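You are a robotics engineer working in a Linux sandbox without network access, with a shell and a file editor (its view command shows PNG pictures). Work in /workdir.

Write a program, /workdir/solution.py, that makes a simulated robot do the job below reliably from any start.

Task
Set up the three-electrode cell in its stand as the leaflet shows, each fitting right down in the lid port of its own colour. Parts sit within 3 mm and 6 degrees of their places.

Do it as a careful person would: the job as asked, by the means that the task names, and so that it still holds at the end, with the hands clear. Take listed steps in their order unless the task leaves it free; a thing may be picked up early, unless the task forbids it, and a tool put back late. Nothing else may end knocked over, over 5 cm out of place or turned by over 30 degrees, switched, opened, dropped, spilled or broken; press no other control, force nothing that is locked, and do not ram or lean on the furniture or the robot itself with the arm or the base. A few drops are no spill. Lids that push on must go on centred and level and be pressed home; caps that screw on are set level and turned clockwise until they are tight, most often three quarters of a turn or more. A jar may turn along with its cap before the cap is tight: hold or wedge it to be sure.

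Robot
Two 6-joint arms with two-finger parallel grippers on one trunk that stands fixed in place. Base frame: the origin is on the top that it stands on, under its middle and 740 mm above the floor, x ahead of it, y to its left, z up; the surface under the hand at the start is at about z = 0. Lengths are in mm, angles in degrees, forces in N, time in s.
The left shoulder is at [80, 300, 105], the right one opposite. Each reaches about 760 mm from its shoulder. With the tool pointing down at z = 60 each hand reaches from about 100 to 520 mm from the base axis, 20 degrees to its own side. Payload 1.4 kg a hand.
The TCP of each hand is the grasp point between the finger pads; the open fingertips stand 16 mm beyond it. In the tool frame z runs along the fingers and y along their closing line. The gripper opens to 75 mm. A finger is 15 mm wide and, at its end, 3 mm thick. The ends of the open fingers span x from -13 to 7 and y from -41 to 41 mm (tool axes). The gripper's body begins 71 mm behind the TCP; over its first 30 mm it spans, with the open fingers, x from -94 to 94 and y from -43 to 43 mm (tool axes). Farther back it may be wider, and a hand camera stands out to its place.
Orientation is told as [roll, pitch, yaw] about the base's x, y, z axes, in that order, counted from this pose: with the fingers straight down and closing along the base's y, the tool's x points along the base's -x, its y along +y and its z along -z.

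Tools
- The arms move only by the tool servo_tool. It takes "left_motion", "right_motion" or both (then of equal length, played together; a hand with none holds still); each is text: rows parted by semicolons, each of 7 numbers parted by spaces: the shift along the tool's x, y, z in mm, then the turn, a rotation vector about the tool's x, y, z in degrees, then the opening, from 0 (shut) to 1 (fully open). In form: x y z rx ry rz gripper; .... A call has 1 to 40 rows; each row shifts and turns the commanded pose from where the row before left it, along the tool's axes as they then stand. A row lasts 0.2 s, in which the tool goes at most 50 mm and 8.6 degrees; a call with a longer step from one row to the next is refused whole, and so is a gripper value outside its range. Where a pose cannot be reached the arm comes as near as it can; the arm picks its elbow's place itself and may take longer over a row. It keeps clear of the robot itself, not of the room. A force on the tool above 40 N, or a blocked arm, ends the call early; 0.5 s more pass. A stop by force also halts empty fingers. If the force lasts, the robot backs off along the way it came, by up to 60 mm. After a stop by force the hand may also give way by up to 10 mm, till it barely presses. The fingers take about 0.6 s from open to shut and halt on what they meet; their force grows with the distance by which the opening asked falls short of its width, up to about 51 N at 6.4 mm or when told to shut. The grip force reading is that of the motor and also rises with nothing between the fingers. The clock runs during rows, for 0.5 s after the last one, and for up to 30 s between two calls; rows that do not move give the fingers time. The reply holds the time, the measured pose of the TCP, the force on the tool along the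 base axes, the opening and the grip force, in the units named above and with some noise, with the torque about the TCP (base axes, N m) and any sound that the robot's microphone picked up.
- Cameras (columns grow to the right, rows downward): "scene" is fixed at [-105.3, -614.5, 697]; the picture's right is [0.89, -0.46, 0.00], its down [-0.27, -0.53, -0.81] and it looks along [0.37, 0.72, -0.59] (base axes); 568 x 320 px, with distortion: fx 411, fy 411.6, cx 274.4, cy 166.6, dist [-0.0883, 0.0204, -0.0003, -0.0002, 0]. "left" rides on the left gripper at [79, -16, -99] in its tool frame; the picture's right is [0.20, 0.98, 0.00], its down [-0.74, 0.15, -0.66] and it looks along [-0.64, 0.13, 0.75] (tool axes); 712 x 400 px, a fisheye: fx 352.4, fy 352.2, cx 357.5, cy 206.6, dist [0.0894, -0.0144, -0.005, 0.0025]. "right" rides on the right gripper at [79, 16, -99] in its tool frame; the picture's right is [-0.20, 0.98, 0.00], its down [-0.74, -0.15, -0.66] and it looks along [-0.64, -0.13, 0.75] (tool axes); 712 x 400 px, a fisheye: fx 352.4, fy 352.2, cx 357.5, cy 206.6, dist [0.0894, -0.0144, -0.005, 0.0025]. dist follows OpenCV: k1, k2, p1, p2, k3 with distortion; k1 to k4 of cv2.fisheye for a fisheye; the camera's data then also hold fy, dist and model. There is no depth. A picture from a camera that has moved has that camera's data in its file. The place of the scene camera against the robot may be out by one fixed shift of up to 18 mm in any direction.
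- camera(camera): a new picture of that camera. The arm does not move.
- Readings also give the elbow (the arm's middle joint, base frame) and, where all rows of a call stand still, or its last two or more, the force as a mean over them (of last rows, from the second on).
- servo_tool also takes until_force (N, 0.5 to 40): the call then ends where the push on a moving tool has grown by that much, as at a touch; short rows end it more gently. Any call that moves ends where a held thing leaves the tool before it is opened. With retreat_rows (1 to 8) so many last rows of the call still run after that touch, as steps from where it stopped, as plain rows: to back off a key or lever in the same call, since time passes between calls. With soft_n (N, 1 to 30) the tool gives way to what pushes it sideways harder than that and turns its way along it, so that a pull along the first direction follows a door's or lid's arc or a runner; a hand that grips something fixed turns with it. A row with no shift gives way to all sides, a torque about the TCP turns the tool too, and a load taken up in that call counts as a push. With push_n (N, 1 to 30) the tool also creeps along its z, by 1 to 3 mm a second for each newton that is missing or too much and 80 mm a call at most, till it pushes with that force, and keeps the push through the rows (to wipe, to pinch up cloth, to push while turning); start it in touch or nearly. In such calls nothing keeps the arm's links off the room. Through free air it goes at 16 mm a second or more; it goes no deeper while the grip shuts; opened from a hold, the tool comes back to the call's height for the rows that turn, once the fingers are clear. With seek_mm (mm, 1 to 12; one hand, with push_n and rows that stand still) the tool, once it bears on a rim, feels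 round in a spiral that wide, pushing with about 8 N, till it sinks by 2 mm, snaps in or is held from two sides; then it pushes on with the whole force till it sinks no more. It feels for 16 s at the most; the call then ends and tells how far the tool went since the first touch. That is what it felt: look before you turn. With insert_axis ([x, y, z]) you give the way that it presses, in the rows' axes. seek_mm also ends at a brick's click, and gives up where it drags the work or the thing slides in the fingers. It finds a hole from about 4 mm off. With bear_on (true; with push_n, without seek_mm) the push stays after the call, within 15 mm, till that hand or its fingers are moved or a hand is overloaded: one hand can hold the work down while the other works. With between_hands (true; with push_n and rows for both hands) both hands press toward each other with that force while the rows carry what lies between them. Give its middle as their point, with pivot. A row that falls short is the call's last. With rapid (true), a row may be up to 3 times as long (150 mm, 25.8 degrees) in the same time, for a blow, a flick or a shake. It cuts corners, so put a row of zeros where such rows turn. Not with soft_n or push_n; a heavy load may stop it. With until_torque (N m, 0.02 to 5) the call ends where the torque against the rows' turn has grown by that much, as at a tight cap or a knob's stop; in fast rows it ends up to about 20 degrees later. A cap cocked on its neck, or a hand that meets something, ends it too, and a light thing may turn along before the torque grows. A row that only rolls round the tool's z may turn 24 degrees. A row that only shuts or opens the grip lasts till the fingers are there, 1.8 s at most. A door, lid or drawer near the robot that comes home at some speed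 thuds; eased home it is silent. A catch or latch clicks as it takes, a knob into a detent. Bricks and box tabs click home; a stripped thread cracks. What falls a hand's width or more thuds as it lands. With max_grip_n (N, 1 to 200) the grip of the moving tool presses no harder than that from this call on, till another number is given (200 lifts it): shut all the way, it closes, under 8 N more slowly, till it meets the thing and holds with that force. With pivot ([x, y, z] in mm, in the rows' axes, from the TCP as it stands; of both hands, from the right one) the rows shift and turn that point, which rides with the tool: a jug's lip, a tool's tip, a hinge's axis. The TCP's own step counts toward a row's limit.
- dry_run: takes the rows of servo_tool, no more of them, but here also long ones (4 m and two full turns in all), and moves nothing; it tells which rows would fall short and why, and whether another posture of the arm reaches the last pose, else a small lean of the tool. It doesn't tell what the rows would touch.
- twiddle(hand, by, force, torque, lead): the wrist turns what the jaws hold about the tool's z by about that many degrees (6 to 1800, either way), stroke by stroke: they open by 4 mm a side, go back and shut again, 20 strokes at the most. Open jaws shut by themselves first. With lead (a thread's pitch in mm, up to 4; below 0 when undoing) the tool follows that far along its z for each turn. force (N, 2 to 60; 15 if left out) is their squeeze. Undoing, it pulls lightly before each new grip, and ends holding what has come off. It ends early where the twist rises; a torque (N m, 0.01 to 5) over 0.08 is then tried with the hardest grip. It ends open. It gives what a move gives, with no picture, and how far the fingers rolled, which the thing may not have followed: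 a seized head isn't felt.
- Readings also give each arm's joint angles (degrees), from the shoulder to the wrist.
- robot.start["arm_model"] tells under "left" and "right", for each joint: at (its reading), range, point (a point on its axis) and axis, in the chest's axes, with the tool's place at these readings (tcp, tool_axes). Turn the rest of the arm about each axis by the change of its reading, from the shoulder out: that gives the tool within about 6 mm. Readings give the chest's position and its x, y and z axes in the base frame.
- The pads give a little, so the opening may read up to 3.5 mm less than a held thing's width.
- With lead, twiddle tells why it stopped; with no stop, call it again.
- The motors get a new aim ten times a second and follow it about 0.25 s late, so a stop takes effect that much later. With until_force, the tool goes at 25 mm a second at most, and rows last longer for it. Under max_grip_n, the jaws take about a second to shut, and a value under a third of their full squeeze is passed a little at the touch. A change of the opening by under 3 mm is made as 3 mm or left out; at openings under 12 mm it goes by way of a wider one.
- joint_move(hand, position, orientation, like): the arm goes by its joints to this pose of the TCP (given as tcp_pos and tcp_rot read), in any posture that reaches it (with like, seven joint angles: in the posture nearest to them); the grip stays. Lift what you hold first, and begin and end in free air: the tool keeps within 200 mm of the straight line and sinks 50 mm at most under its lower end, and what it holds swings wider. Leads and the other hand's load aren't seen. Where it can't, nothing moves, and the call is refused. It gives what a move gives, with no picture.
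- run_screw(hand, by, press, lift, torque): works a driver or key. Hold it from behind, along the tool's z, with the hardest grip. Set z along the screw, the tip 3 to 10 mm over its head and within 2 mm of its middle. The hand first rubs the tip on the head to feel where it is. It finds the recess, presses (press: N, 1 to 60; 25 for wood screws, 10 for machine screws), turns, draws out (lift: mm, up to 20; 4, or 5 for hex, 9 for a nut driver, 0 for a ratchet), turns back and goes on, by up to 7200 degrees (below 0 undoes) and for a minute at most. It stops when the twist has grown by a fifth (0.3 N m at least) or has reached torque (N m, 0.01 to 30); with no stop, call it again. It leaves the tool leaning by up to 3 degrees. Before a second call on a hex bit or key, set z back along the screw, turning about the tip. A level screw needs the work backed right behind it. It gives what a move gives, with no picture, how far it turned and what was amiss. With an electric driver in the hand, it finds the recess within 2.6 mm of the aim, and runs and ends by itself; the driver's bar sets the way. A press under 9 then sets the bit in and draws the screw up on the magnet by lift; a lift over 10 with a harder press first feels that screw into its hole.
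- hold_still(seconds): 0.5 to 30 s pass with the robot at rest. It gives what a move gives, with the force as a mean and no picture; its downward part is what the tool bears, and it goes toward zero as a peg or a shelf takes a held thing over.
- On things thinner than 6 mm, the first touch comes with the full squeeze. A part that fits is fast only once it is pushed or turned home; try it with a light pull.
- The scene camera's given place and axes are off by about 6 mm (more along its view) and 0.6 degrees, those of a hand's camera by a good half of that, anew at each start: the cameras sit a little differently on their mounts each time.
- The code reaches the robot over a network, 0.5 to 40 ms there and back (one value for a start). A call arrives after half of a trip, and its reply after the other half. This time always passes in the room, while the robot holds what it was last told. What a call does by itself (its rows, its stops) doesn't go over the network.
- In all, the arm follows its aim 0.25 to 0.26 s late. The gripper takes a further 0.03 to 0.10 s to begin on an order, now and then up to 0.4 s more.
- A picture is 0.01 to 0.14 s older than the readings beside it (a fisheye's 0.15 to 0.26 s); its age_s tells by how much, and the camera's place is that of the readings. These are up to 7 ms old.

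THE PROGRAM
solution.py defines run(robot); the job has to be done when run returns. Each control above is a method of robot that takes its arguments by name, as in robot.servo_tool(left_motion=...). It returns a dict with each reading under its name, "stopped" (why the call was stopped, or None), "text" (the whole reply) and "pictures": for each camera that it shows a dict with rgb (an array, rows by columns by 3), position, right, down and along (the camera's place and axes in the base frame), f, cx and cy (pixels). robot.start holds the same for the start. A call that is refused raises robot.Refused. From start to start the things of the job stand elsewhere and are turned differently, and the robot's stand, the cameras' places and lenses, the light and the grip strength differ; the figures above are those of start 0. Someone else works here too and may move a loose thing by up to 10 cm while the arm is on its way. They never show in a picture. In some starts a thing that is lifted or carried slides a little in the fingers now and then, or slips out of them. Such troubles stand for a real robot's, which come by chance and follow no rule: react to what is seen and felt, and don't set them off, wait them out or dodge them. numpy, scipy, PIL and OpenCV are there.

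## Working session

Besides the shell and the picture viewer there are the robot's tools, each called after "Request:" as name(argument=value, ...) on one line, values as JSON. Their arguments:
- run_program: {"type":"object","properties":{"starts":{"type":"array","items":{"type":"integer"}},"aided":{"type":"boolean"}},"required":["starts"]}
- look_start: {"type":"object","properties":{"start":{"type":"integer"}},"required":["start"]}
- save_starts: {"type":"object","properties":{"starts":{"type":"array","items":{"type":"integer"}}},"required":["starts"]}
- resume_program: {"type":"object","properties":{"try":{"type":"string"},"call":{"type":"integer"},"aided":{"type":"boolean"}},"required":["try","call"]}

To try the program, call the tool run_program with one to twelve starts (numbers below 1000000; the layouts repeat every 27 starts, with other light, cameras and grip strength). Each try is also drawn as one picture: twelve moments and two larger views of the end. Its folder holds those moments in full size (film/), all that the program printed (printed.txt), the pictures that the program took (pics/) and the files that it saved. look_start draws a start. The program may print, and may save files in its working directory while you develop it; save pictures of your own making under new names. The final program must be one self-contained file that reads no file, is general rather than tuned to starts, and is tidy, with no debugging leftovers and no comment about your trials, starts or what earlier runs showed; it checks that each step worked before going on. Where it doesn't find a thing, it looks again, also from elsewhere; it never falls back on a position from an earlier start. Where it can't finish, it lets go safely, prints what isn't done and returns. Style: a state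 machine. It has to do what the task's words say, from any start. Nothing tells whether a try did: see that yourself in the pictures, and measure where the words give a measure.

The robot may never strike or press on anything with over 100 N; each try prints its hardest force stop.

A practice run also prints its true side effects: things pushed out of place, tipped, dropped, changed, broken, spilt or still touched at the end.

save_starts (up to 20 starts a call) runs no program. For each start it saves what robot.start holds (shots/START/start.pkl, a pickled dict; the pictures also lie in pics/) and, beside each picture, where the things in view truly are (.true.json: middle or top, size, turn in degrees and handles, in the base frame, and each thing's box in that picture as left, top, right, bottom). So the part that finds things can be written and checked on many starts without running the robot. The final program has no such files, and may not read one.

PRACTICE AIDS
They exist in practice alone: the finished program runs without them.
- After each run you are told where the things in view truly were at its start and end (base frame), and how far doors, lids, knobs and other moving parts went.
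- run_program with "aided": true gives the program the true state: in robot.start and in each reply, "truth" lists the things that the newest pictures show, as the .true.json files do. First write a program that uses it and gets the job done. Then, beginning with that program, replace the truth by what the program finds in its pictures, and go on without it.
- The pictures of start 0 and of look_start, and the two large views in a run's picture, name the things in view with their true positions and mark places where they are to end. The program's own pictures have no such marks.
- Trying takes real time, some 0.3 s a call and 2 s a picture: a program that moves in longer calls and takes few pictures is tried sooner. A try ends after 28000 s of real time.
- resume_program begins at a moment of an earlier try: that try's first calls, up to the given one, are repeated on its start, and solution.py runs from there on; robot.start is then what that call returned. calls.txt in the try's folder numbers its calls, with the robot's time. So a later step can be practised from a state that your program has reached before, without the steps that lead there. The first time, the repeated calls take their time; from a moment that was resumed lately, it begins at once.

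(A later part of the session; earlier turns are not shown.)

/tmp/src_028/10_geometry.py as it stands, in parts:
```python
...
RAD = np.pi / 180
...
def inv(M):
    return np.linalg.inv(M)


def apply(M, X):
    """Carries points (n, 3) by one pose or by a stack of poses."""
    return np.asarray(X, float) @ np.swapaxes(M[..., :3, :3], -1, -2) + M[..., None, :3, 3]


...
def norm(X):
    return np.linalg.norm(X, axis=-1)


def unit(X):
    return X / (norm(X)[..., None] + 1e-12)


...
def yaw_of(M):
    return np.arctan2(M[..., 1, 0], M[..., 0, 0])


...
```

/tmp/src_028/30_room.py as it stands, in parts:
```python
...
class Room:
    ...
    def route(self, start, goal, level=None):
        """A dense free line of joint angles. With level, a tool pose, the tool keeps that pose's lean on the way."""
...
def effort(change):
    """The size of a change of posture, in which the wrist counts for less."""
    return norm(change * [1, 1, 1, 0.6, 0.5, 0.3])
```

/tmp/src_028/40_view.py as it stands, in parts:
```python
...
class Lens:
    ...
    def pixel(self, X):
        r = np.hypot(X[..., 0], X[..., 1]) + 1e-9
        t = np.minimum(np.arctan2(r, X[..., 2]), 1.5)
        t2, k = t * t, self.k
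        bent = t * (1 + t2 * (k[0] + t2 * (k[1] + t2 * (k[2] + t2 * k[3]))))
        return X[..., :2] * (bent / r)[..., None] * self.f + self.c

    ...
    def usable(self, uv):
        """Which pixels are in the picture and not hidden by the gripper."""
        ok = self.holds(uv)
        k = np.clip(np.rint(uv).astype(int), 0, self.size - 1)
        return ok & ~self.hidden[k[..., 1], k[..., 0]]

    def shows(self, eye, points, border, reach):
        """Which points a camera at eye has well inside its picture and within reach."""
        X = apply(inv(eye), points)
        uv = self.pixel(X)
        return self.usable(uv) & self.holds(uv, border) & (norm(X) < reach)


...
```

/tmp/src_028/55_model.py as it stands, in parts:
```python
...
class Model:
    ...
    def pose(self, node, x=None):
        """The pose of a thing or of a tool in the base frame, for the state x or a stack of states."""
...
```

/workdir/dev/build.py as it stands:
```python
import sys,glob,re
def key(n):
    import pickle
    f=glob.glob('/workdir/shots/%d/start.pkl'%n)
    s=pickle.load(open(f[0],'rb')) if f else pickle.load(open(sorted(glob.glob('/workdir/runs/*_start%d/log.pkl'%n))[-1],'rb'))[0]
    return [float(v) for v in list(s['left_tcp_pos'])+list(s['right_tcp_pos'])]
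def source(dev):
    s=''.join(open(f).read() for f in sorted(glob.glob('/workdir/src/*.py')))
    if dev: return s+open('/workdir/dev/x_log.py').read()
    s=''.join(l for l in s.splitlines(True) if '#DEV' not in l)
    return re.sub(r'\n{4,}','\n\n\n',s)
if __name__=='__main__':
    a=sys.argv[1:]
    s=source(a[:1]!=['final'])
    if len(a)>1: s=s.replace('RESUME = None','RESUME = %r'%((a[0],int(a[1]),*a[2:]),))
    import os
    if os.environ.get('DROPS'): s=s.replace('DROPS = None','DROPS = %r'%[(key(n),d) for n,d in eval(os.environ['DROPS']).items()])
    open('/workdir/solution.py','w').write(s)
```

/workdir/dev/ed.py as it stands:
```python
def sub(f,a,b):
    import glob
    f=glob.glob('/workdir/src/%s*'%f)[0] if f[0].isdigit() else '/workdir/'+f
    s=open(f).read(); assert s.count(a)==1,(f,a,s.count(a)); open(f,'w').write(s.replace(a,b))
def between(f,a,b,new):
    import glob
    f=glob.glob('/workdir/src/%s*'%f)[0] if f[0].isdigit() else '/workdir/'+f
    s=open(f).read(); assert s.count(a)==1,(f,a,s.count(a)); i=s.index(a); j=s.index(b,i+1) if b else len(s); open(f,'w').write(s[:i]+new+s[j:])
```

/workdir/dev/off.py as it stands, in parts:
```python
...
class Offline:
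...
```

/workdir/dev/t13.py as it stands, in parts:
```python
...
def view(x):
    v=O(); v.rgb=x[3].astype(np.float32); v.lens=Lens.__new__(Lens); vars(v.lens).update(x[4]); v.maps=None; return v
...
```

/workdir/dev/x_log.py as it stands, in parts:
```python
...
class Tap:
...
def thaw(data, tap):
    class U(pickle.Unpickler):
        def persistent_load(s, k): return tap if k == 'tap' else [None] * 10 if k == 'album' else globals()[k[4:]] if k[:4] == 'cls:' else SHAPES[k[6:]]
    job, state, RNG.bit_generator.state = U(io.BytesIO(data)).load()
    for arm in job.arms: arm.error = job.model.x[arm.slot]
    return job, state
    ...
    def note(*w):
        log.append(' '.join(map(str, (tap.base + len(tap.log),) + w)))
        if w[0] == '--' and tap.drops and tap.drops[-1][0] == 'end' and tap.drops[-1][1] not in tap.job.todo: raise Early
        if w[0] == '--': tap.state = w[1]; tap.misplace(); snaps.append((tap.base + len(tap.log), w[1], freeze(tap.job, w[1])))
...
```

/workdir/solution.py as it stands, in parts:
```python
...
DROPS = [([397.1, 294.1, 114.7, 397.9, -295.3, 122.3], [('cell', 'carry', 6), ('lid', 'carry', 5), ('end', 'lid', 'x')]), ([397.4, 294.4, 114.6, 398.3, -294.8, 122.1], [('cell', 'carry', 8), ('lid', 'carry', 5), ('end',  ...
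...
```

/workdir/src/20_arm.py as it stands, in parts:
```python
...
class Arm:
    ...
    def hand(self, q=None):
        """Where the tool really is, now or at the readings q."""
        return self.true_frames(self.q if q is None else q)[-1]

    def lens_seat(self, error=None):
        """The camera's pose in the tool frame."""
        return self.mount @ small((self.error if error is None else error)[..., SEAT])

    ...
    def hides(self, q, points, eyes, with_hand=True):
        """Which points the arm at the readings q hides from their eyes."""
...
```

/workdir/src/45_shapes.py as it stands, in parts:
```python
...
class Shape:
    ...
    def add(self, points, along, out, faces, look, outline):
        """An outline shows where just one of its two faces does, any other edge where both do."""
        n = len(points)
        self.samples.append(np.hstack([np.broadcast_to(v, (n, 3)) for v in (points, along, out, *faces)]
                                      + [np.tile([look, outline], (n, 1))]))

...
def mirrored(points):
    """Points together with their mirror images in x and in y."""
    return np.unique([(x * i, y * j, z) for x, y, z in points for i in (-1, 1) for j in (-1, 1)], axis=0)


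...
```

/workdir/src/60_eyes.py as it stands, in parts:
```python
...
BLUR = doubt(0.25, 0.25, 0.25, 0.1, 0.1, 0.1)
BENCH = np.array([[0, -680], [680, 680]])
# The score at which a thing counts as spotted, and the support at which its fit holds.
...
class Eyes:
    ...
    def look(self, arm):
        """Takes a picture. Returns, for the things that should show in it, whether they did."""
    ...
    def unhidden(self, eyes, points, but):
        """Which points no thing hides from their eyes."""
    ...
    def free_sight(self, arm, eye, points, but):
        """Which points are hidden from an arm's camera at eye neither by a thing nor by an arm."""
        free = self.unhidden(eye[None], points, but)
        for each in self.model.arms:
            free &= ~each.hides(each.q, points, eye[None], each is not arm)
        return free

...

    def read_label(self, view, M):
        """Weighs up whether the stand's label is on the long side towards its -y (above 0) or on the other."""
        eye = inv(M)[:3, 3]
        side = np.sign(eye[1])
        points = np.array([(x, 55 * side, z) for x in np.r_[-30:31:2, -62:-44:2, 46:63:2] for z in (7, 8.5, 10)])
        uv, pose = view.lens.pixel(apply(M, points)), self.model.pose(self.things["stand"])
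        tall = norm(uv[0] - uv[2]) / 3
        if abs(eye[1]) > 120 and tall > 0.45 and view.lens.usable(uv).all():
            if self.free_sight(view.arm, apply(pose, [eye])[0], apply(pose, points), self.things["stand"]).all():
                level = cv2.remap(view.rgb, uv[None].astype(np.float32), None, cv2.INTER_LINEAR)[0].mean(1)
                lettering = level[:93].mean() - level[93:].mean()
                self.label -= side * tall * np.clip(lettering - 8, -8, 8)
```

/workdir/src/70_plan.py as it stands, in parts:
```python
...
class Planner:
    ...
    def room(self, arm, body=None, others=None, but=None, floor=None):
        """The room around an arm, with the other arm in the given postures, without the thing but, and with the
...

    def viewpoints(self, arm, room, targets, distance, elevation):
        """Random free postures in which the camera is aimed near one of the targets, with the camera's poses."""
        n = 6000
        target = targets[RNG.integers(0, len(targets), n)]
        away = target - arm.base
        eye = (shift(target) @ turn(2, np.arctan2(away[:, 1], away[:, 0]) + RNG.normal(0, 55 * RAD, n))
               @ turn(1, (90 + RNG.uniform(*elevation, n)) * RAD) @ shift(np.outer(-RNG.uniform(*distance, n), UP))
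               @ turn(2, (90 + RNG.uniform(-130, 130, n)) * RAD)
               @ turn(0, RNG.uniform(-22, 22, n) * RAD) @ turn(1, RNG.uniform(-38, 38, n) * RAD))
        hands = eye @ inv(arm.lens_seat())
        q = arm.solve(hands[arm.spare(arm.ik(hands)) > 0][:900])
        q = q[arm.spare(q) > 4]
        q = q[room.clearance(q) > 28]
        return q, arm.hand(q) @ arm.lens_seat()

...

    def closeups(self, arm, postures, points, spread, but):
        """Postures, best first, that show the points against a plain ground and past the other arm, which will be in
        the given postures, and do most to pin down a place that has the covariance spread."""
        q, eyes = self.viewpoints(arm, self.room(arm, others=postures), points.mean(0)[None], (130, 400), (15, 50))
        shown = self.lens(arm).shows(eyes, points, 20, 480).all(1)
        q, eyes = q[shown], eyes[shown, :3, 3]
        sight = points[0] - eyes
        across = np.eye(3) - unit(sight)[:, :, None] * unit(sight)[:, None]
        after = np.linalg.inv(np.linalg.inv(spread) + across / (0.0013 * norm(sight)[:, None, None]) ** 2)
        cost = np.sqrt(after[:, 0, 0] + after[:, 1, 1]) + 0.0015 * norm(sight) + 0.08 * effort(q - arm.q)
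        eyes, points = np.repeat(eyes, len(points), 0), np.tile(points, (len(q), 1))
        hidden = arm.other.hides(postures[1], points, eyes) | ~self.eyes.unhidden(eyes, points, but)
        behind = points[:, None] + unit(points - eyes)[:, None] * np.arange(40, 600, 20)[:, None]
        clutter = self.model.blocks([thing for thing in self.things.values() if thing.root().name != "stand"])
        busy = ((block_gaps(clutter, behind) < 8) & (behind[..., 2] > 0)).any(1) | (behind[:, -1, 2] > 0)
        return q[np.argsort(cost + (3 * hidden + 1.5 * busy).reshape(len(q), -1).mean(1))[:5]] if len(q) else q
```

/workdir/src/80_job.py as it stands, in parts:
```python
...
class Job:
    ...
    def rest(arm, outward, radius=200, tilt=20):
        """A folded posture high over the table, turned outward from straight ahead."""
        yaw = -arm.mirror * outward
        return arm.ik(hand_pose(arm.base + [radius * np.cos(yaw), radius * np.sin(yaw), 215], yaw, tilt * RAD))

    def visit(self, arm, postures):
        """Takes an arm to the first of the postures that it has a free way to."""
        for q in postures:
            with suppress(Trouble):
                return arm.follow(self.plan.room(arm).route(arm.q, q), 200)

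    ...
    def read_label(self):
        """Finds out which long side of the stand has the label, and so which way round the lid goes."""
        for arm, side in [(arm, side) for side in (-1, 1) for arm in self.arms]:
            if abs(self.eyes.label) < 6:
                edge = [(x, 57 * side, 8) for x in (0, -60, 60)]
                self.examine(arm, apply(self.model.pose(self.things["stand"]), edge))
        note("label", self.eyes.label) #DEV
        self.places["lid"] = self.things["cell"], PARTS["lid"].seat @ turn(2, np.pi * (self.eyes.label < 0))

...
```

```bash
cd /workdir; cat dev/ed.py; sed -n 1,114p src/10_geometry.py | grep -n "def apply" -A6; grep -n "def hides" -A14 src/20_arm.py; grep -n "label" src/*.py | grep -v "^src/60_eyes.py:2[34]"
```

```text
def sub(f,a,b):
    import glob
    f=glob.glob('/workdir/src/%s*'%f)[0] if f[0].isdigit() else '/workdir/'+f
    s=open(f).read(); assert s.count(a)==1,(f,a,s.count(a)); open(f,'w').write(s.replace(a,b))
def between(f,a,b,new):
    import glob
    f=glob.glob('/workdir/src/%s*'%f)[0] if f[0].isdigit() else '/workdir/'+f
    s=open(f).read(); assert s.count(a)==1,(f,a,s.count(a)); i=s.index(a); j=s.index(b,i+1) if b else len(s); open(f,'w').write(s[:i]+new+s[j:])
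53:def apply(M, X):
54-    """Carries points (n, 3) by one pose or by a stack of poses."""
55-    return np.asarray(X, float) @ np.swapaxes(M[..., :3, :3], -1, -2) + M[..., None, :3, 3]
56-
57-
58-def small(d):
59-    """The pose made of a shift d[:3] and a rotation vector d[3:]."""
162:    def hides(self, q, points, eyes, with_hand=True):
163-        """Which points the arm at the readings q hides from their eyes."""
164-        frames = self.true_frames(q)
165-        balls = self.hand_balls(self.width)
166-        centres, radii = self.balls(frames, balls[(balls[:, 3] > 8) & with_hand])
167-        way, to = (points - eyes)[:, None], centres - eyes[:, None]
168-        t = np.clip((way * to).sum(-1) / (way * way).sum(-1), 0, 1)
169-        hidden = (norm(t[..., None] * way - to) < radii).any(1)
170-        x, y, z = apply(inv(frames[-1]), points[:, None] - unit(way) * np.arange(1, 110, 2)[:, None]).T
171-        near, far, thick = (np.interp(-z, -FINGER[:, 0], FINGER[:, k]) for k in (1, 2, 3))
172-        inside = (z < 17) & (z > -75) & (x < near + 1) & (x > far - 1)
173-        inside &= np.abs(np.abs(y) - (self.width + thick) / 2 - 1) < thick / 2 + 0.5
174-        return hidden | inside.any(0) & with_hand
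175-
176-    def play(self, poses, **options):
src/10_geometry.py:2:the stand's label, then the stopper, the gas tube and the three electrodes, each into the port of its own colour.
src/60_eyes.py:32:        self.label, self.leaflet_score, self.album = 0.0, 0.0, []
src/60_eyes.py:132:            self.read_label(view, fit.M)
src/80_job.py:228:    def read_label(self):
src/80_job.py:229:        """Finds out which long side of the stand has the label, and so which way round the lid goes."""
src/80_job.py:231:            if abs(self.eyes.label) < 6:
src/80_job.py:234:        note("label", self.eyes.label) #DEV
src/80_job.py:235:        self.places["lid"] = self.things["cell"], PARTS["lid"].seat @ turn(2, np.pi * (self.eyes.label < 0))
src/80_job.py:296:            self.read_label()
```

```bash
cd /workdir/dev; cp -r ../src /tmp/src_033; python3 - <<'E'
from ed import *
sub('60','''BENCH = np.array''','''# Places on a long side of the stand, in three rows: 93 where the label would be, then bare ones on either hand.
LETTERING = np.array([(x, 55, z) for x in np.r_[-30:31:2, -58:-43:2, 44:59:2] for z in (7, 8.5, 10)])
BENCH = np.array''')
between('60','''    def read_label(self, view, M):''',None,'''    def long_side(self, arm, lens, eye, W):
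        """For an arm's camera at eye and the stand at W: the long side that faces it (the sign of its y), the pixels of
        LETTERING there, and how legible that is: 0 if it is hidden or seen too flat, 1 or more if it is plain."""
        side = np.sign((inv(W) @ eye)[1, 3])
        points = apply(W, LETTERING * [1, side, 1])
        uv = lens.pixel(apply(inv(eye), points))
        tall = side * np.linalg.det([unit(uv[48] - uv[45]), (uv[47] - uv[45]) / 3])
        clear = tall > 0.3 and lens.usable(uv).all()
        clear = clear and self.free_sight(arm, eye[:3, 3], points, self.things["stand"]).all()
        return side, uv, clear * (tall - 0.3) / 0.3

    def read_label(self, view, M):
        """Weighs up whether the stand's label is on the long side towards its -y (above 0) or on the other."""
        eye = self.model.eye(view.arm)
        side, uv, legible = self.long_side(view.arm, view.lens, eye, eye @ M)
        level = cv2.remap(view.rgb, uv[None].astype(np.float32), None, cv2.INTER_LINEAR)[0].mean(1)
        self.label -= side * min(legible, 1) * np.clip((level[:93].mean() - level[93:].mean() - 11) / 6, -1, 1)
''')
sub('70','''    def closeups(self''','''    def label_views(self, arm):
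        """Postures, best first, from which one of the stand's long sides is legible."""
        W, lens = self.model.pose(self.things["stand"]), self.lens(arm)
        q, eyes = self.viewpoints(arm, self.room(arm), apply(W, [(0, -55, 8), (0, 55, 8)]), (140, 330), (20, 70))
        legible = np.array([self.eyes.long_side(arm, lens, eye, W)[2] for eye in eyes])
        whole = lens.shows(eyes, apply(W, mirrored([(70, 55, 8)])), 12, 480).mean(1)
        order = np.argsort(0.05 * effort(q - arm.q) - np.minimum(legible, 1.5) - 0.5 * whole)
        return q[order[legible[order] > 0.3][:5]]

    def closeups(self''')
between('80','''        for arm, side in [(arm, side) for side in (-1, 1)''','''        note("label"''','''        stand = self.model.pose(self.things["stand"])[:3, 3]
        for arm in sorted(self.arms, key=lambda arm: norm(arm.base - stand)) * 3:
            if abs(self.eyes.label) < 1:
                self.visit(arm, self.plan.label_views(arm))
                self.eyes.look(arm)
''')
E
cat > t44.py <<'E'
from off import *
import sys
runs=[p.split('/')[-2] for p in sorted(glob.glob('/workdir/runs/*/log.pkl')) if p.split('/')[-2]>='025']
done=set()
for name in runs:
    n=int(name.split('start')[1].split('_')[0])%27
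    if n in done: continue
    r=Offline(name,0)
    sn=[s for s in r.snaps if s[1]=='choose']
    j=None
    for s in sn:
        j,_=thaw(s[2],Tap(r))
        if j.todo and j.todo[0]=='lid': break
    else: continue
    done.add(n); line=''
    for arm in j.arms:
        t=time.time(); Q=j.plan.label_views(arm); W=j.model.pose(j.things['stand']); t=time.time()-t
        line+=' | %s %.1fs '%(arm.side[0],t)+' '.join('%.1f'%j.eyes.long_side(arm,j.plan.lens(arm),arm.hand(q)@arm.lens_seat(),W)[2] for q in Q)
    print(n,name,line,flush=True)
E
python3 t44.py
```

```text
11 025_start2009  | l 0.2s 1.6 0.9 | r 0.3s 2.1 1.6 1.8 3.0 2.5
13 025_start2011  | l 0.2s 2.3 2.0 1.6 1.0 0.8 | r 0.1s 
15 025_start2013  | l 0.2s 1.9 0.5 | r 0.1s 
16 025_start2014  | l 0.2s 1.3 1.1 1.0 0.5 0.3 | r 0.1s 
17 025_start2015  | l 0.4s 1.9 1.4 1.6 1.9 1.5 | r 0.1s 0.9 0.6
18 025_start2016  | l 0.3s 2.2 1.8 2.0 1.7 3.9 | r 0.2s 0.6 0.3
19 025_start2017  | l 0.4s 2.0 3.3 2.0 1.7 3.0 | r 0.1s 1.2
20 026_start2018  | l 0.2s 2.5 1.7 2.0 1.4 0.8 | r 0.2s 
21 026_start2019  | l 0.2s 2.5 2.0 1.6 1.8 2.2 | r 0.2s 1.9 1.5 1.5 1.0 0.5
22 026_start2020  | l 0.2s 1.1 0.8 0.4 | r 0.2s 1.2 1.0
23 026_start2021  | l 0.2s 1.2 | r 0.2s 0.3
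24 026_start2022  | l 0.5s 2.9 2.0 3.2 2.9 4.2 | r 0.2s 1.9 0.8
25 026_start2023  | l 0.2s 1.5 3.3 1.9 2.6 1.9 | r 0.1s 0.5
26 026_start2024  | l 0.1s 1.9 0.5 | r 0.1s 
1 026_start2026  | l 0.3s 0.4 | r 0.2s 0.7
14 026_start2039  | l 0.3s 1.1 | r 0.2s 0.4
2 029_start3026  | l 0.2s 1.7 1.5 2.0 1.0 1.0 | r 0.2s 
3 030_start3  | l 0.2s 2.1 1.3 0.9 0.5 | r 0.2s 1.8 0.6
6 030_start6  | l 0.4s 1.9 2.3 2.3 1.5 1.7 | r 0.2s 1.1 0.8 0.6 0.4
9 030_start9  | l 0.2s 1.7 2.3 0.8 0.8 0.7 | r 0.2s 1.2
12 031_start12  | l 0.2s 1.8 2.0 1.7 1.5 1.9 | r 0.2s 
5 032_start5  | l 0.3s 2.1 1.9 2.0 1.8 1.6 | r 0.2s 0.4 0.4
8 032_start8  | l 0.2s 2.1 0.9 | r 0.2s 0.4
10 033_start10  | l 0.3s 2.5 1.8 2.4 2.1 1.4 | r 0.4s 1.5 3.5 1.9 3.1 2.0
```

```bash
cd /workdir/dev; cat > t45.py <<'E'
from off import *
for name in ['025_start2011','025_start2013','025_start2014','026_start2018','026_start2021','026_start2026','026_start2039','031_start12','032_start8']:
    r=Offline(name,0)
    for s in [s for s in r.snaps if s[1]=='choose']:
        j,_=thaw(s[2],Tap(r))
        if j.todo and j.todo[0]=='lid': break
    W=j.model.pose(j.things['stand']); print(name,W[:2,3].round(),round(yaw_of(W)/RAD),[ (a.hand()[:3,3].round(),a.width) for a in j.arms])
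    for arm in j.arms:
        lens=j.plan.lens(arm)
        q, eyes = j.plan.viewpoints(arm, j.plan.room(arm), apply(W, [(0, -55, 8), (0, 55, 8)]), (140, 330), (20, 70))
        c=np.zeros(5,int)
        for eye in eyes:
            side = np.sign((inv(W) @ eye)[1, 3]); points = apply(W, LETTERING * [1, side, 1]); uv = lens.pixel(apply(inv(eye), points))
            tall = side * np.linalg.det([unit(uv[48] - uv[45]), (uv[47] - uv[45]) / 3])
            ok=np.cumprod([tall>0.45,lens.usable(uv).all(),j.eyes.unhidden(eye[None,:3,3],points,j.things['stand']).all(),not arm.other.hides(arm.other.q,points,eye[None,:3,3]).any(),not arm.hides(arm.q,points,eye[None,:3,3],False).any()]); c+=ok
        print('   ',arm.side,len(q),c)
E
python3 t45.py
```

```text
025_start2011 [134. 119.] 84 [(array([136., 117., 124.]), 75.1), (array([201., -45., 189.]), 0.0)]
    left 62 [13  7  7  7  7]
    right 1 [0 0 0 0 0]
025_start2013 [199. 153.] -98 [(array([202., 150., 128.]), 74.9), (array([250.,   4., 190.]), 0.0)]
    left 50 [6 2 2 2 2]
    right 0 [0 0 0 0 0]
025_start2014 [ 249. -318.] -114 [(array([ 234., -172.,  101.]), 0.0), (array([ 250., -317.,  124.]), 74.9)]
    left 10 [5 4 4 4 4]
    right 19 [0 0 0 0 0]
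026_start2018 [257. 186.] -44 [(array([260., 184., 126.]), 75.0), (array([268.,  54., 175.]), 0.0)]
    left 58 [17  6  6  6  6]
    right 0 [0 0 0 0 0]
026_start2021 [ 255. -263.] -102 [(array([247., -89.,  96.]), 0.0), (array([ 257., -262.,  123.]), 75.0)]
    left 19 [1 1 1 1 1]
    right 14 [1 0 0 0 0]
026_start2026 [353. 226.] -62 [(array([353., 226., 123.]), 75.0), (array([223., 159., 250.]), 0.0)]
    left 22 [3 0 0 0 0]
    right 3 [3 2 1 1 1]
026_start2039 [ 211. -215.] 71 [(array([128., -91., 194.]), 0.0), (array([ 212., -214.,  125.]), 75.0)]
    left 2 [1 1 1 1 1]
    right 23 [0 0 0 0 0]
031_start12 [ 290. -306.] 19 [(array([ 265., -182.,   57.]), 0.0), (array([ 289., -303.,  125.]), 75.0)]
    left 21 [19 10 10 10  9]
    right 19 [1 0 0 0 0]
032_start8 [ 255. -214.] -35 [(array([330., -38., 195.]), 0.0), (array([ 255., -214.,  128.]), 74.6)]
    left 3 [2 2 2 2 2]
    right 43 [1 0 0 0 0]
```

```bash
cd /workdir/dev; python3 - <<'E'
from ed import *
sub('70','''    def viewpoints(self, arm, room, targets, distance, elevation):
        """Random free postures in which the camera is aimed near one of the targets, with the camera's poses."""
        n = 6000
''','''    def viewpoints(self, arm, room, targets, distance, elevation, n=6000):
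        """Free postures, out of n random ones, that aim the camera near one of the targets, with the camera's poses."""
''')
sub('70','''        q, eyes = self.viewpoints(arm, self.room(arm), apply(W, [(0, -55, 8), (0, 55, 8)]), (140, 330), (20, 70))
''','''        sides = apply(W, [(0, -55, 8), (0, 55, 8)])
        q, eyes = self.viewpoints(arm, self.room(arm), sides, (140, 330), (20, 70), 30000)
''')
sub('80','''self.visit(arm, self.plan.label_views(arm))''','''self.visit(arm, [*self.plan.label_views(arm), self.rest(arm, 25 * RAD)])''')
E
python3 t44.py
```

```text
11 025_start2009  | l 0.2s  | r 0.2s 2.3 2.4 1.4 2.5 4.5
13 025_start2011  | l 0.2s 1.8 1.4 1.1 1.0 1.1 | r 0.2s 
15 025_start2013  | l 0.2s 1.9 | r 0.2s 
16 025_start2014  | l 0.4s 1.4 1.3 0.9 0.9 0.7 | r 0.2s 0.9
17 025_start2015  | l 0.5s 2.5 3.9 2.3 1.5 1.3 | r 0.3s 1.0
18 025_start2016  | l 0.4s 3.7 1.6 1.8 1.8 1.9 | r 0.2s 0.7 0.5
19 025_start2017  | l 0.4s 2.4 2.1 3.8 2.7 3.1 | r 0.1s 0.9
20 026_start2018  | l 0.2s 2.9 2.0 1.2 1.3 1.1 | r 0.2s 2.0 1.6 1.2
21 026_start2019  | l 0.2s 1.7 2.3 2.6 2.9 2.1 | r 0.2s 1.6 1.3 1.0 0.9 0.9
22 026_start2020  | l 0.2s 1.3 1.3 1.1 | r 0.2s 1.2 0.4
23 026_start2021  | l 0.2s 1.6 0.8 0.9 0.6 | r 0.2s 1.1 0.9 1.0 1.0 0.5
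24 026_start2022  | l 0.4s 3.4 3.0 3.3 3.3 2.9 | r 0.1s 1.1 1.1 0.3
25 026_start2023  | l 0.2s 4.1 1.8 2.2 3.9 2.0 | r 0.1s 
26 026_start2024  | l 0.2s 0.7 0.5 | r 0.2s 0.4
1 026_start2026  | l 0.2s 0.9 | r 0.2s 1.7 1.2
14 026_start2039  | l 0.2s 0.8 0.3 | r 0.1s 
2 029_start3026  | l 0.2s 2.1 3.0 1.8 1.5 3.9 | r 0.2s 1.5
3 030_start3  | l 0.2s 1.7 0.8 | r 0.2s 1.4 2.2 0.8
6 030_start6  | l 0.3s 2.3 3.1 2.3 2.2 2.4 | r 0.2s 0.8 0.7 0.4
9 030_start9  | l 0.3s 2.3 2.7 1.6 1.7 1.8 | r 0.2s 1.5 0.6
12 031_start12  | l 0.2s 2.0 1.9 1.7 1.8 1.7 | r 0.1s 0.5
5 032_start5  | l 0.2s 1.6 2.2 1.9 1.6 1.8 | r 0.2s 1.2 0.6 0.6 0.6 0.4
8 032_start8  | l 0.1s 1.9 1.9 | r 0.2s 1.4 0.9 0.7 0.6
10 033_start10  | l 0.3s 2.5 2.8 1.9 2.9 3.3 | r 0.2s 3.1 1.7 3.6 2.1 2.8
```

```bash
cd /workdir/dev; python3 - <<'E'
from ed import *
sub('70','> 0][:900])','> 0][:n // 6])')
sub('70','(20, 70), 30000)','(20, 70), 24000)')
E
cat > t44.py <<'E'
from off import *
import sys
runs=[p.split('/')[-2] for p in sorted(glob.glob('/workdir/runs/*/log.pkl')) if p.split('/')[-2]>='021'][::-1]
done=set()
for name in runs:
    n=int(name.split('start')[1].split('_')[0])%27
    if n in done: continue
    r=Offline(name,0)
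    sn=[s for s in r.snaps if s[1]=='choose']
    j=None
    for s in sn:
        j,_=thaw(s[2],Tap(r))
        if j.todo and j.todo[0]=='lid': break
    else: continue
    done.add(n); line=''
    W=j.model.pose(j.things['stand'])
    for arm in sorted(j.arms, key=lambda arm: norm(arm.base - W[:3,3]))*2:
        t=time.time(); Q=j.plan.label_views(arm); t=time.time()-t; got=None
        for q in [*Q, j.rest(arm,25*RAD)]:
            try: j.plan.room(arm).route(arm.q,q); arm.q=q; break
            except Trouble: line+='x'
        L=j.eyes.long_side(arm,j.plan.lens(arm),arm.hand()@arm.lens_seat(),W)[2]
        line+=' | %s %.1fs n%d %.1f'%(arm.side[0],t,len(Q),L)
        if L>1: break
    print(n,name,line,flush=True)
E
python3 t44.py
```

```text
22 033_start22  | l 1.2s n5 2.0
21 033_start21  | r 0.8s n5 1.8
2 033_start2  | l 0.7s n1 0.4 | r 1.2s n5 3.9
18 033_start18  | r 0.7s n5 3.1
15 033_start15  | l 0.6s n5 1.4
10 033_start10  | r 1.1s n5 2.8
9 032_start9  | l 0.6s n5 2.7
8 032_start8  | r 0.7s n5 1.5
5 032_start5  | r 0.7s n5 1.7
25 032_start25  | r 0.6s n5 1.7
23 032_start23  | r 0.8s n2 0.8 | l 0.9s n5 1.4
17 032_start17  | r 0.9s n1 1.3
11 032_start11  | r 1.3s n5 1.8
6 031_start6  | r 0.7s n5 1.8
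3 031_start3  | l 0.6s n5 0.9 | r 0.5s n0 -0.0 | l 0.7s n5 2.1
20 031_start20  | l 0.6s n5 2.0
12 031_start12  | r 0.5s n4 1.2
1 031_start1  | l 0.6s n5 1.6
24 027_start2022  | r 0.6s n5 1.3
16 027_start2014  | r 0.5s n2 0.9 | l 0.6s n5 1.5
14 026_start2039  | r 0.5s n2 0.6 | l 0.5s n2 1.1
26 026_start2024  | l 0.6s n5 2.1
19 025_start2017  | r 0.5s n5 1.9
13 025_start2011  | l 0.8s n5 1.4
7 022_start2005  | r 0.7s n5 1.6
4 021_start2002  | r 0.6s n5 1.6
```

```bash
cd /workdir; grep -v "fit \|found\|truth" runs/033_start24/notes.txt | cut -c1-230 | sed -n 12,60p; cat src/30_room.py
```

```text
15 grip miss [ 0.1 -1.2  0.2]
16 width 56.3 21.7
16 -- lift cell
17 -- carry cell
17    LET GO ('cell', 'carry', 4) of 14 [283.6, -302.2, 129.6] [([215.0, -260.0, 29.0], 90)]
18    STOP 18 test: let go
18 Setback: the right arm stopped short (test: let go).
18 -- recover cell
18 -- retrieve cell
22    look r sta+ red+ rac+ cel-
22 Setback: the cell is not where it was.
22 -- recover cell
24 -- choose cell
26    look r sta-
28    look r sta+ cel+
28 right tilt 102 rise 62
28 -- approach cell
30    look r sta+ lid+ gre+ red+ bla+ rac+ cel+
30 -- grasp cell
31 grip miss [-1.3 -0.4 -0.3]
32 width 56.0 20.3
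32 -- lift cell
33 -- carry cell
35    look r sta+ lid+
37    look l sta+ lid+ cel+
37 -- lower cell
38 down [-1.54  0.19  0.69] [0.3 0.3 1.5]
39    look l sta+ lid+ cel+
39 seen [-1.85 -0.07 -1.25] lean 0.2 lid -38.4 [-82.2 307.2]
39 -- release cell
41 -- choose cell
41 right tilt 54 rise 142
41 -- approach cell
43    look r sta+
45    look r sta+ lid+ cel+
45 -- grasp cell
46 grip miss [3.2 0.4 3.2]
48 grip miss [3.2 0.5 2.4]
50 grip miss [2.3 0.4 2.6]
52 grip miss [2.4 0.2 2.1]
53 width 57.1 21.1
53 -- lift cell
54 -- carry cell
56    look r cel-
58    look l sta+
58 Setback: the cell does not show in the jaws.
58 -- recover cell
59 -- carry cell
62    look r sta+ lid+ cel-


# ---------------------------------------------------------------- keeping clear

POLE = np.array([[0, 0, 35, 58]] + [[-0.15 * z, 0, z, 52] for z in range(90, 560, 50)], float)
CLUTTER = 150  # The height of whatever else may stand on the table.


def block_gaps(blocks, points):
    """The distance of points from the nearest block (x, y, yaw, half length, half width, rounding, top)."""
    gap = np.full(points.shape[:-1], 999.0)
    for x, y, yaw, a, b, r, top in blocks:
        u, v = points[..., 0] - x, points[..., 1] - y
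        c, s = np.cos(yaw), np.sin(yaw)
        side = np.hypot(np.maximum(np.abs(u * c + v * s) - a, 0), np.maximum(np.abs(v * c - u * s) - b, 0)) - r
        above = points[..., 2] - top
        gap = np.minimum(gap, np.where((side > 0) & (above > 0), np.hypot(side, above), np.maximum(side, above)))
    return gap


class Room:
    """What one arm must keep clear of: the table, blocks on it, the camera pole and the other arm's balls.

    Outside the open areas, which are given as blocks too, it also stays above whatever else may stand on the table.
    If there is a floor, the blocks that a part stands on, the fingertips may come close to it and to the table.
    """

    def __init__(self, arm, blocks, others, in_hand, areas, floor=None):
        self.arm, self.blocks, self.in_hand, self.areas, self.floor = arm, blocks, in_hand, areas, floor
        self.others = np.vstack([POLE, others])

    def clearance(self, q):
        """The least gap around the arm for each row of joint angles."""
        if len(q) > 1000:
            return np.concatenate([self.clearance(q[k:k + 1000]) for k in range(0, len(q), 1000)])
        valid = self.arm.spare(q) > -1
        centres, radii = self.arm.balls(self.arm.true_frames(q[valid]), self.in_hand)
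        foot, upper = len(LINK_BALLS[0]), len(LINK_BALLS[0]) + len(LINK_BALLS[1])
        hand = len(radii) - len(self.in_hand)
        ground = np.minimum(block_gaps(self.floor or [], centres[:, foot:]), centres[:, foot:, 2])
        leeway = 0 if self.floor is None else np.where(radii[foot:] < np.minimum(ground, 4), 10, 0)
        near = np.minimum(block_gaps(self.blocks, centres[:, foot:]), ground + leeway) - radii[foot:]
        low = np.maximum(centres[:, upper:, 2] - CLUTTER, -block_gaps(self.areas, centres[:, upper:])) - radii[upper:]
        apart = distances(centres[:, foot:], self.others[:, :3]) - radii[foot:, None] - self.others[:, 3]
        own = distances(centres[:, hand:], centres[:, :upper]) - radii[hand:, None] - radii[:upper]
        gap = np.full(len(q), -99.0)
        gap[valid] = np.min([near.min(1), low.min(1) + 10, apart.min((1, 2)) - 18, own.min((1, 2)) - 7], 0)
        return gap

    def apart(self, q):
        """The least gap between the arm and the other arm."""
        centres, radii = self.arm.balls(self.arm.true_frames(q), self.in_hand)
        other = self.others[len(POLE):]
        return (distances(centres, other[:, :3]) - radii[:, None] - other[:, 3]).min((1, 2))

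    def passable(self, a, b, margin):
        """Which of the straight lines in joint space from a to b are free."""
        a, b = np.broadcast_arrays(a, b)
        free = np.ones(len(a), bool)
        steps = int(np.abs(b - a).max(initial=0) / (2 * RAD)) + 2
        for part in (np.array([0.5]), np.linspace(0.1, 0.9, 6), np.linspace(0, 1, steps)):
            k = np.flatnonzero(free)
            if len(k):
                q = a[k, None] + part[:, None] * (b[k] - a[k])[:, None]
                free[k] = self.clearance(q.reshape(-1, 6)).reshape(len(k), -1).min(1) > margin
        return free

    def route(self, start, goal, level=None):
        """A dense free line of joint angles. With level, a tool pose, the tool keeps that pose's lean on the way."""
        margin = min(20, self.clearance(np.array([start, goal])).min() - 1.5)
        corners = [start, goal] if self.passable(start[None], goal[None], margin)[0] else None
        for reach in (1, 0.5, 1.6, 0.5):
            corners = corners or self.detour(start, goal, margin, level, reach)
            margin = min(margin, max(0.7 * margin, 4))
        if not corners:
            raise Trouble("no free way for the %s arm" % self.arm.side)
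        return np.concatenate([np.linspace(a, b, int(np.abs(b - a).max() / RAD) + 2)[1:]
                               for a, b in zip(corners, corners[1:])])

    def detour(self, start, goal, margin, level, reach):
        """The corners of a free way over one or two stops, or None. They lie near its ends or stray by about reach."""
        arm, n = self.arm, 600
        ends = np.array([start, goal])
        if level is None:
            stops = ends[RNG.integers(0, 2, n)] + RNG.normal(0, 1, (n, 6)) * RNG.uniform(5, 35, (n, 1)) * reach * RAD
        else:
            T = arm.fk(start + RNG.choice([0, 0, 0.3, 0.5, 0.7, 1, 1], (n, 1)) * (goal - start))
            places = T[:, :3, 3] + RNG.normal(UP / 3, [1, 1, 0.6], (n, 3)) * RNG.uniform(10, 90, (n, 1)) * reach
            yaws = yaw_of(T) - yaw_of(level) + RNG.normal(0, 0.15, n)
            stops = arm.ik(shift(places) @ turn(2, yaws) @ shift(-level[:3, 3]) @ level)
        offsets = np.vstack([np.outer(np.arange(15, 150, 15), UP), circle(45 * reach, 0, 24)])
        near = arm.ik(shift(offsets)[:, None] @ arm.fk(ends)).reshape(-1, 6)
        stops = np.vstack([near, stops[np.argsort(effort(stops - start) + effort(stops - goal))]])
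        stops = stops[arm.spare(stops) > 1]
        stops = stops[self.clearance(stops) > margin][:160]
        leave = stops[self.passable(start[None], stops, margin)]
        arrive = stops[self.passable(stops, goal[None], margin)]
        a, b = np.repeat(leave, len(arrive), 0), np.tile(arrive, (len(leave), 1))
        order = np.argsort(effort(a - start) + effort(a - b) + effort(b - goal))
        for batch in order[:100], order[100::len(order) // 500 + 1]:
            free = batch[self.passable(a[batch], b[batch], margin)]
            if len(free):
                return [start, a[free[0]], b[free[0]], goal]
        return None


def distances(A, B):
    """The distances between all points of A and all points of B."""
    square = (A * A).sum(-1)[..., :, None] + (B * B).sum(-1)[..., None, :] - 2 * A @ np.swapaxes(B, -1, -2)
    return np.sqrt(np.maximum(square, 0))


def effort(change):
    """The size of a change of posture, in which the wrist counts for less."""
    return norm(change * [1, 1, 1, 0.6, 0.5, 0.3])
```

```bash
cd /workdir; sed -n 131,290p src/20_arm.py
```

```text
            bend = np.arccos((u * u + v * v - a * a - b * b) / (2 * a * b))
        shoulder = np.arctan2(u, v) - np.arctan2(b * np.sin(bend), a + b * np.cos(bend))
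        elbow = bend - np.arctan2(LINKS[3, 0], LINKS[3, 2])
        return np.stack([pan, shoulder, elbow, pitch - shoulder - elbow, -np.arcsin(np.clip(R[..., 1, 2], -1, 1)),
                         np.arctan2(R[..., 1, 0], R[..., 1, 1])], -1)

    def spare(self, q):
        """How far the joints are from their ends, in degrees, and the wrist from coming over the base."""
        pitch = np.cumsum(q[..., 1:4], -1)
        radius = LINKS[1, 0] + np.sin(pitch) @ LINKS[2:5, 2] + np.cos(pitch) @ LINKS[2:5, 0]
        spare = np.minimum(np.minimum(q - self.low, self.high - q).min(-1) / RAD, (radius - 70) / 3)
        return np.nan_to_num(spare, nan=-99)

    def hand_balls(self, width):
        """The gripper as balls (x, y, z, radius) in the tool frame."""
        balls = [(-44, 0, z, 35) for z in (-170, -140, -110)]
        balls += [(x, y, -80, 21) for x in (-72, -44, -16) for y in (-28, 0, 28)]
        eye = self.mount[:3, 3]
        balls += [(*(eye + k * ([-15, 0, -125] - eye)), r) for k, r in ((0, 19), (0.3, 12), (0.55, 12), (0.8, 12))]
        for z, near, far, thick in FINGER:
            r = thick / 2
            for x in np.linspace(near - r, far + r, 2 if z > 10 else 3):
                balls += [(x, side * (width / 2 + r), min(z, 16 - r), r) for side in (-1, 1)]
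        return np.array(balls, float)

    def balls(self, frames, in_hand):
        """The links and the balls that ride with the tool, in the base frame: centres and radii."""
        groups = [(frames[j], np.array(b, float)) for j, b in LINK_BALLS.items()] + [(frames[-1], in_hand)]
        return (np.concatenate([apply(M, b[:, :3]) for M, b in groups], -2),
                np.concatenate([b[:, 3] for _, b in groups]))

    def hides(self, q, points, eyes, with_hand=True):
        """Which points the arm at the readings q hides from their eyes."""
        frames = self.true_frames(q)
        balls = self.hand_balls(self.width)
        centres, radii = self.balls(frames, balls[(balls[:, 3] > 8) & with_hand])
        way, to = (points - eyes)[:, None], centres - eyes[:, None]
        t = np.clip((way * to).sum(-1) / (way * way).sum(-1), 0, 1)
        hidden = (norm(t[..., None] * way - to) < radii).any(1)
        x, y, z = apply(inv(frames[-1]), points[:, None] - unit(way) * np.arange(1, 110, 2)[:, None]).T
        near, far, thick = (np.interp(-z, -FINGER[:, 0], FINGER[:, k]) for k in (1, 2, 3))
        inside = (z < 17) & (z > -75) & (x < near + 1) & (x > far - 1)
        inside &= np.abs(np.abs(y) - (self.width + thick) / 2 - 1) < thick / 2 + 0.5
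        return hidden | inside.any(0) & with_hand

    def play(self, poses, **options):
        """Sends commanded poses, one to a row, or to several where the step is too long for one."""
        poses = np.concatenate([self.aim[None], poses])
        steps = unsmall(inv(poses[:-1]) @ poses[1:]) / UNITS
        pieces = np.maximum(norm(steps[:, :3]) // 48, norm(steps[:, 3:]) // 8.4).astype(int)
        poses = np.concatenate([between(a, b, n + 2)[1:] for a, b, n in zip(poses, poses[1:], pieces)])
        for first in range(0, len(poses), 40):
            chunk = np.concatenate([self.aim[None], poses[first:first + 40]])
            steps = unsmall(inv(chunk[:-1]) @ chunk[1:]) / UNITS
            rows = "; ".join(" ".join("%.4f" % v for v in (*step, self.opening)) for step in steps)
            try:
                reply = self.robot.servo_tool(**{self.side + "_motion": rows}, **options)
            except self.robot.Refused as refusal:
                raise Trouble("a move of the %s arm was refused (%s)" % (self.side, refusal))
            self.read(reply)
            if norm(reply[self.other.side + "_tcp_pos"] - self.other.tcp[:3, 3]) > 0.8:
                self.other.read(reply)
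            self.aim = chunk[-1]
            if reply["stopped"] or "out of reach" in reply["text"]:
                self.aim = self.fk(self.q + self.sag)
                self.doubt[:, 0, 0] += 0.5
                raise Trouble("the %s arm stopped short (%s)" % (self.side, reply["stopped"] or "out of reach"))

    def paced(self, path, speed, dwell=0):
        """Rows along a dense line of joint angles at speed (mm/s), easing in and out, with dwell more at each point."""
        poses = self.fk(path)
        steps = unsmall(inv(poses[:-1]) @ poses[1:])
        rows = np.maximum(norm(steps[:, :3]) / (0.2 * speed), norm(steps[:, 3:]) / (min(7.5, 0.1 * speed) * RAD))
        along = np.r_[0, np.cumsum(rows + dwell + 1e-9)]
        count = int(np.ceil(along[-1]))
        pace = np.r_[0.35, 0.7, np.ones(count - 2), 0.7, 0.35] if count > 2 else np.ones(count)
        return np.transpose([np.interp(np.cumsum(pace) / pace.sum() * along[-1], along, joint) for joint in path.T])

    def follow(self, path, speed, free=True):
        """Runs along a dense line of joint angles and rests at its end. Each joint is led by its friction, and the
        slow wrist by its lag. A move that ends in free air teaches what the friction is."""
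        start, goal = self.q, path[-1]
        path = np.vstack([start, path])
        edge, lead = start.copy(), np.zeros_like(path)
        for k in range(1, len(path)):
            moved = np.abs(path[k] - edge) > 0.06 * RAD
            lead[k] = np.where(moved, np.sign(path[k] - edge), lead[k - 1])
            edge = np.where(moved, path[k], edge)
        if speed < 50:
            lead = np.where(lead != 0, lead, lead[np.argmax(lead != 0, 0), np.arange(6)])
        lead *= 1 + DRAG_PER_LOAD * np.abs(self.load(path))
        push = path + lead * self.drag
        if speed < 50:
            rows = [push[0], self.paced(push, speed)]
        else:
            ways = unit(np.diff(path, axis=0))
            rows = [self.paced(push, speed, 1.5 * norm(np.diff(ways, axis=0, prepend=ways[:1])))]
        rows = np.vstack(rows + [push[-1]] * 3 + [goal])
        rows[:-1, 3:] += WRIST_LAG / 0.2 * np.diff(rows[:, 3:], axis=0)
        self.play(self.fk(np.clip(rows + self.sag, self.ends[0] + 0.3 * RAD, self.ends[1] - 0.3 * RAD)))
        if free:
            self.learn(goal - self.q, lead[-1], np.abs(goal - start).max() / RAD)

    def learn(self, miss, way, travel):
        """Updates each joint's sag and friction from what it missed its goal by."""
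        for j in np.flatnonzero(way):
            self.doubt[j] += np.diag([0.055 ** 2 + min(0.007 * travel, 0.2) ** 2, 0.01 ** 2])
            h = np.array([1, way[j]])
            gain = self.doubt[j] @ h / (h @ self.doubt[j] @ h + 0.3 ** 2)
            self.doubt[j] -= np.outer(gain, h @ self.doubt[j])
            change = gain * np.clip(miss[j], -1.5 * RAD, 1.5 * RAD)
            self.sag[j] += change[0]
            self.drag[j] = np.clip(self.drag[j] + change[1], 0.05 * RAD, 2 * RAD)

    def slide(self, T, speed, free=True):
        """Takes the tool along a straight line to the true pose T."""
        here = self.hand()
        step = unsmall(inv(here) @ T) / UNITS
        path = self.solve(between(here, T, int(max(norm(step[:3]) / 3, norm(step[3:]))) + 2)[1:])
        if self.spare(path).min() < min(self.spare(self.q), 0) - 2:
            raise Trouble("the %s arm cannot reach there" % self.side)
        self.follow(path, speed, free)

    def stroke(self, T, point, axis, beyond=0):
        """Backs off against axis and runs in again, so that a point on the tool comes to rest where the tool at T has
        it, or passes there and goes on beyond. Joints start with a jerk, so each gets a run-up or is left alone."""
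        line = self.solve(shift(np.r_[-RUN_UP, np.linspace(0, beyond, 6)][:, None] * axis) @ T)
        if self.spare(line).min() < -2:
            raise Trouble("the %s arm cannot reach there" % self.side)
        goal, run = line[1].copy(), line[1] - line[0]
        tip = self.hand(goal + np.vstack([np.zeros(6), 1e-4 * np.eye(6)])) @ shift(point)
        J = (unsmall(inv(tip[0]) @ tip[1:]) * [1, 1, 1, 25, 25, 25]).T / 1e-4
        idle = np.abs(run) < 0.25 * RAD
        for still in (idle, idle & (np.arange(6) > 3), idle & False):
            change = np.where(still, self.q - goal, 0)
            change[~still] = np.linalg.lstsq(J[:, ~still], -J @ change, rcond=1e-3)[0]
            if norm(J @ change) < 0.35:
                break
        goal += change
        run = np.where(still, 0, np.where(idle, 1, np.sign(run)) * np.maximum(np.abs(run), RAD))
        path = goal - np.linspace(1, 0, 9)[1:, None] * run
        if beyond:
            path = np.vstack([path, goal + np.where(idle, 0, line[2:] - line[1])])
        self.follow(np.linspace(self.q, goal - run, 6)[1:], 60)
        self.follow(path, 25, free=not beyond)

    def grip(self, width, force=200):
        """Sets the jaws and waits for them."""
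        self.opening = min(width / OPEN, 1)
        self.play(np.array([self.aim] * (8 if width == 0 else 4)), max_grip_n=force)


def camera_pose(picture):
    u, _, vt = np.linalg.svd(np.array([picture["right"], picture["down"], picture["along"]], float).T)
    M = shift(picture["position"])
    M[:3, :3] = u @ vt
    return M
```

```bash
cd /workdir; grep -v "fit \|found" runs/033_start24/notes.txt | cut -c1-260 | sed -n 58,110p; grep -h "robot's body\|meet the robot" runs/*/printed.txt | cut -c1-200 | sort | uniq -c | sort -rn | head; grep -l "meet the robot" runs/*/printed.txt
```

```text
46 grip miss [3.2 0.4 3.2]
48 grip miss [3.2 0.5 2.4]
50 grip miss [2.3 0.4 2.6]
52 grip miss [2.4 0.2 2.1]
53 width 57.1 21.1
53 -- lift cell
54       truth [224.0, -186.0, 169.0] 112.0 89 inhand [-15.2  -7.6  15.4]
54 -- carry cell
55       truth [264.0, -358.0, 102.0] -106.0 1 inhand [-8.5  4.  22.1]
56       truth [264.0, -358.0, 102.0] -106.0 1 inhand [-7.5  2.8 21.5]
56    look r cel-
57       truth [264.0, -358.0, 102.0] -106.0 1 inhand [-7.6  2.8 21.6]
58       truth [264.0, -358.0, 102.0] -106.0 1 inhand [-7.5  2.8 21.5]
58    look l sta+
58 Setback: the cell does not show in the jaws.
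58 -- recover cell
59       truth [265.0, -358.0, 117.0] -106.0 0 inhand [-7.6  2.9 21.5]
59 -- carry cell
60       truth [265.0, -358.0, 117.0] -106.0 0 inhand [-7.5  3.1 21.8]
61       truth [227.0, -188.0, 150.0] 110.0 88 inhand [-17.8  -7.9  16.9]
62       truth [227.0, -188.0, 150.0] 110.0 88 inhand [-18.2  -8.1  16.8]
62    look r sta+ lid+ cel-
63       truth [227.0, -188.0, 150.0] 110.0 88 inhand [-17.2  -5.1  17.8]
64       truth [227.0, -188.0, 150.0] 110.0 88 inhand [-17.4  -5.1  17.8]
64    look l sta+ lid+ cel+
64 -- lower cell
65    TEXT 65 ["right hand out of reach, approached as far as the arm can: row 28 (row 28: the arm would meet the robot's body; short by 4.0 mm and 0.0 degrees)"]
65       truth [234.0, -180.0, 32.0] 107.0 90 inhand [-19.4  -2.5  20. ]
65 Setback: the right arm stopped short (out of reach).
65 -- recover cell
66       truth [233.0, -183.0, 41.0] 107.0 89 inhand [-19.1  -3.7  20.2]
66 -- carry cell
67       truth [232.0, -182.0, 168.0] 106.0 90 inhand [-17.5  -5.8  18.5]
68       truth [232.0, -182.0, 168.0] 106.0 90 inhand [-17.6  -6.1  18.4]
68    look r sta+ cel-
69       truth [232.0, -182.0, 168.0] 106.0 90 inhand [-18.   -4.9  18.7]
70       truth [232.0, -182.0, 168.0] 106.0 90 inhand [-18.2  -4.9  18.6]
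70    look l sta+ lid+
70 -- lower cell
71    TEXT 71 ["right hand out of reach, approached as far as the arm can: row 31 (row 31: the arm would meet the robot's body; short by 4.0 mm and 0.0 degrees)"]
71       truth [239.0, -181.0, 34.0] 104.0 91 inhand [-20.9  -2.3  19.9]
71 Setback: the right arm stopped short (out of reach).
71 -- recover cell
72       truth [239.0, -182.0, 44.0] 105.0 90 inhand [-20.5  -1.8  20.9]
72 -- carry cell
73       truth [232.0, -183.0, 167.0] 108.0 89 inhand [-17.7  -3.9  17.9]
74       truth [232.0, -183.0, 167.0] 108.0 89 inhand [-17.7  -4.2  17.8]
74    look r sta+ cel-
75       truth [232.0, -183.0, 167.0] 108.0 89 inhand [-16.7  -4.7  18.2]
76       truth [232.0, -183.0, 167.0] 108.0 89 inhand [-16.7  -4.7  18.2]
76    look l sta+ lid+ cel+
76 -- lower cell
77    TEXT 77 ["right hand out of reach, approached as far as the arm can: row 29 (row 29: the arm would meet the robot's body; short by 5.0 mm and 0.0 degrees)"]
      2    TEXT 15 ["right hand out of reach, approached as far as the arm can: row 10 (row 10: the arm would meet the robot's body; short by 6.0 mm and 1.0 degrees)"]
      1    TEXT 95 ["right hand out of reach, approached as far as the arm can: row 28 (row 28: the arm would meet the robot's body; short by 5.0 mm and 0.0 degrees)"]
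      1    TEXT 89 ["right hand out of reach, approached as far as the arm can: row 28 (row 28: the arm would meet the robot's body; short by 3.0 mm and 0.0 degrees)"]
      1    TEXT 83 ["right hand out of reach, approached as far as the arm can: row 28 (row 28: the arm would meet the robot's body; short by 4.0 mm and 0.0 degrees)"]
      1    TEXT 77 ["right hand out of reach, approached as far as the arm can: row 29 (row 29: the arm would meet the robot's body; short by 5.0 mm and 0.0 degrees)"]
      1    TEXT 71 ["right hand out of reach, approached as far as the arm can: row 31 (row 31: the arm would meet the robot's body; short by 4.0 mm and 0.0 degrees)"]
      1    TEXT 65 ["right hand out of reach, approached as far as the arm can: row 28 (row 28: the arm would meet the robot's body; short by 4.0 mm and 0.0 degrees)"]
      1    TEXT 47 ["right hand out of reach, approached as far as the arm can: row 13 (row 13: the arm would meet the robot's body; short by 15.0 mm and 3.0 degrees)"]
      1    TEXT 28 ["left hand out of reach, approached as far as the arm can: row 1 (row 1: the arm would meet the robot's body; short by 5.0 mm and 3.0 degrees)"]
      1    TEXT 27 ["left hand out of reach, approached as far as the arm can: row 1 (row 1: the arm would meet the robot's body; short by 5.0 mm and 4.0 degrees)"]
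runs/016_start2/printed.txt
runs/020_start2000/printed.txt
runs/023_start2009/printed.txt
runs/024_start2009/printed.txt
runs/025_start2009/printed.txt
runs/027_start2013/printed.txt
runs/033_start24/printed.txt
```

```bash
cd /workdir; python3 dev/build.py final && python3 -m py_compile solution.py && awk 'length>120' solution.py | wc -l; grep -c "DEV\|DROPS\|note(" solution.py; md5sum solution.py; wc -l solution.py; python3 -m pyflakes solution.py 2>&1 | head
```

```text
0
0
fdee02e469c249c4fdc0412e6e3fee22  solution.py
2128 solution.py
python3.13: No module named pyflakes
```

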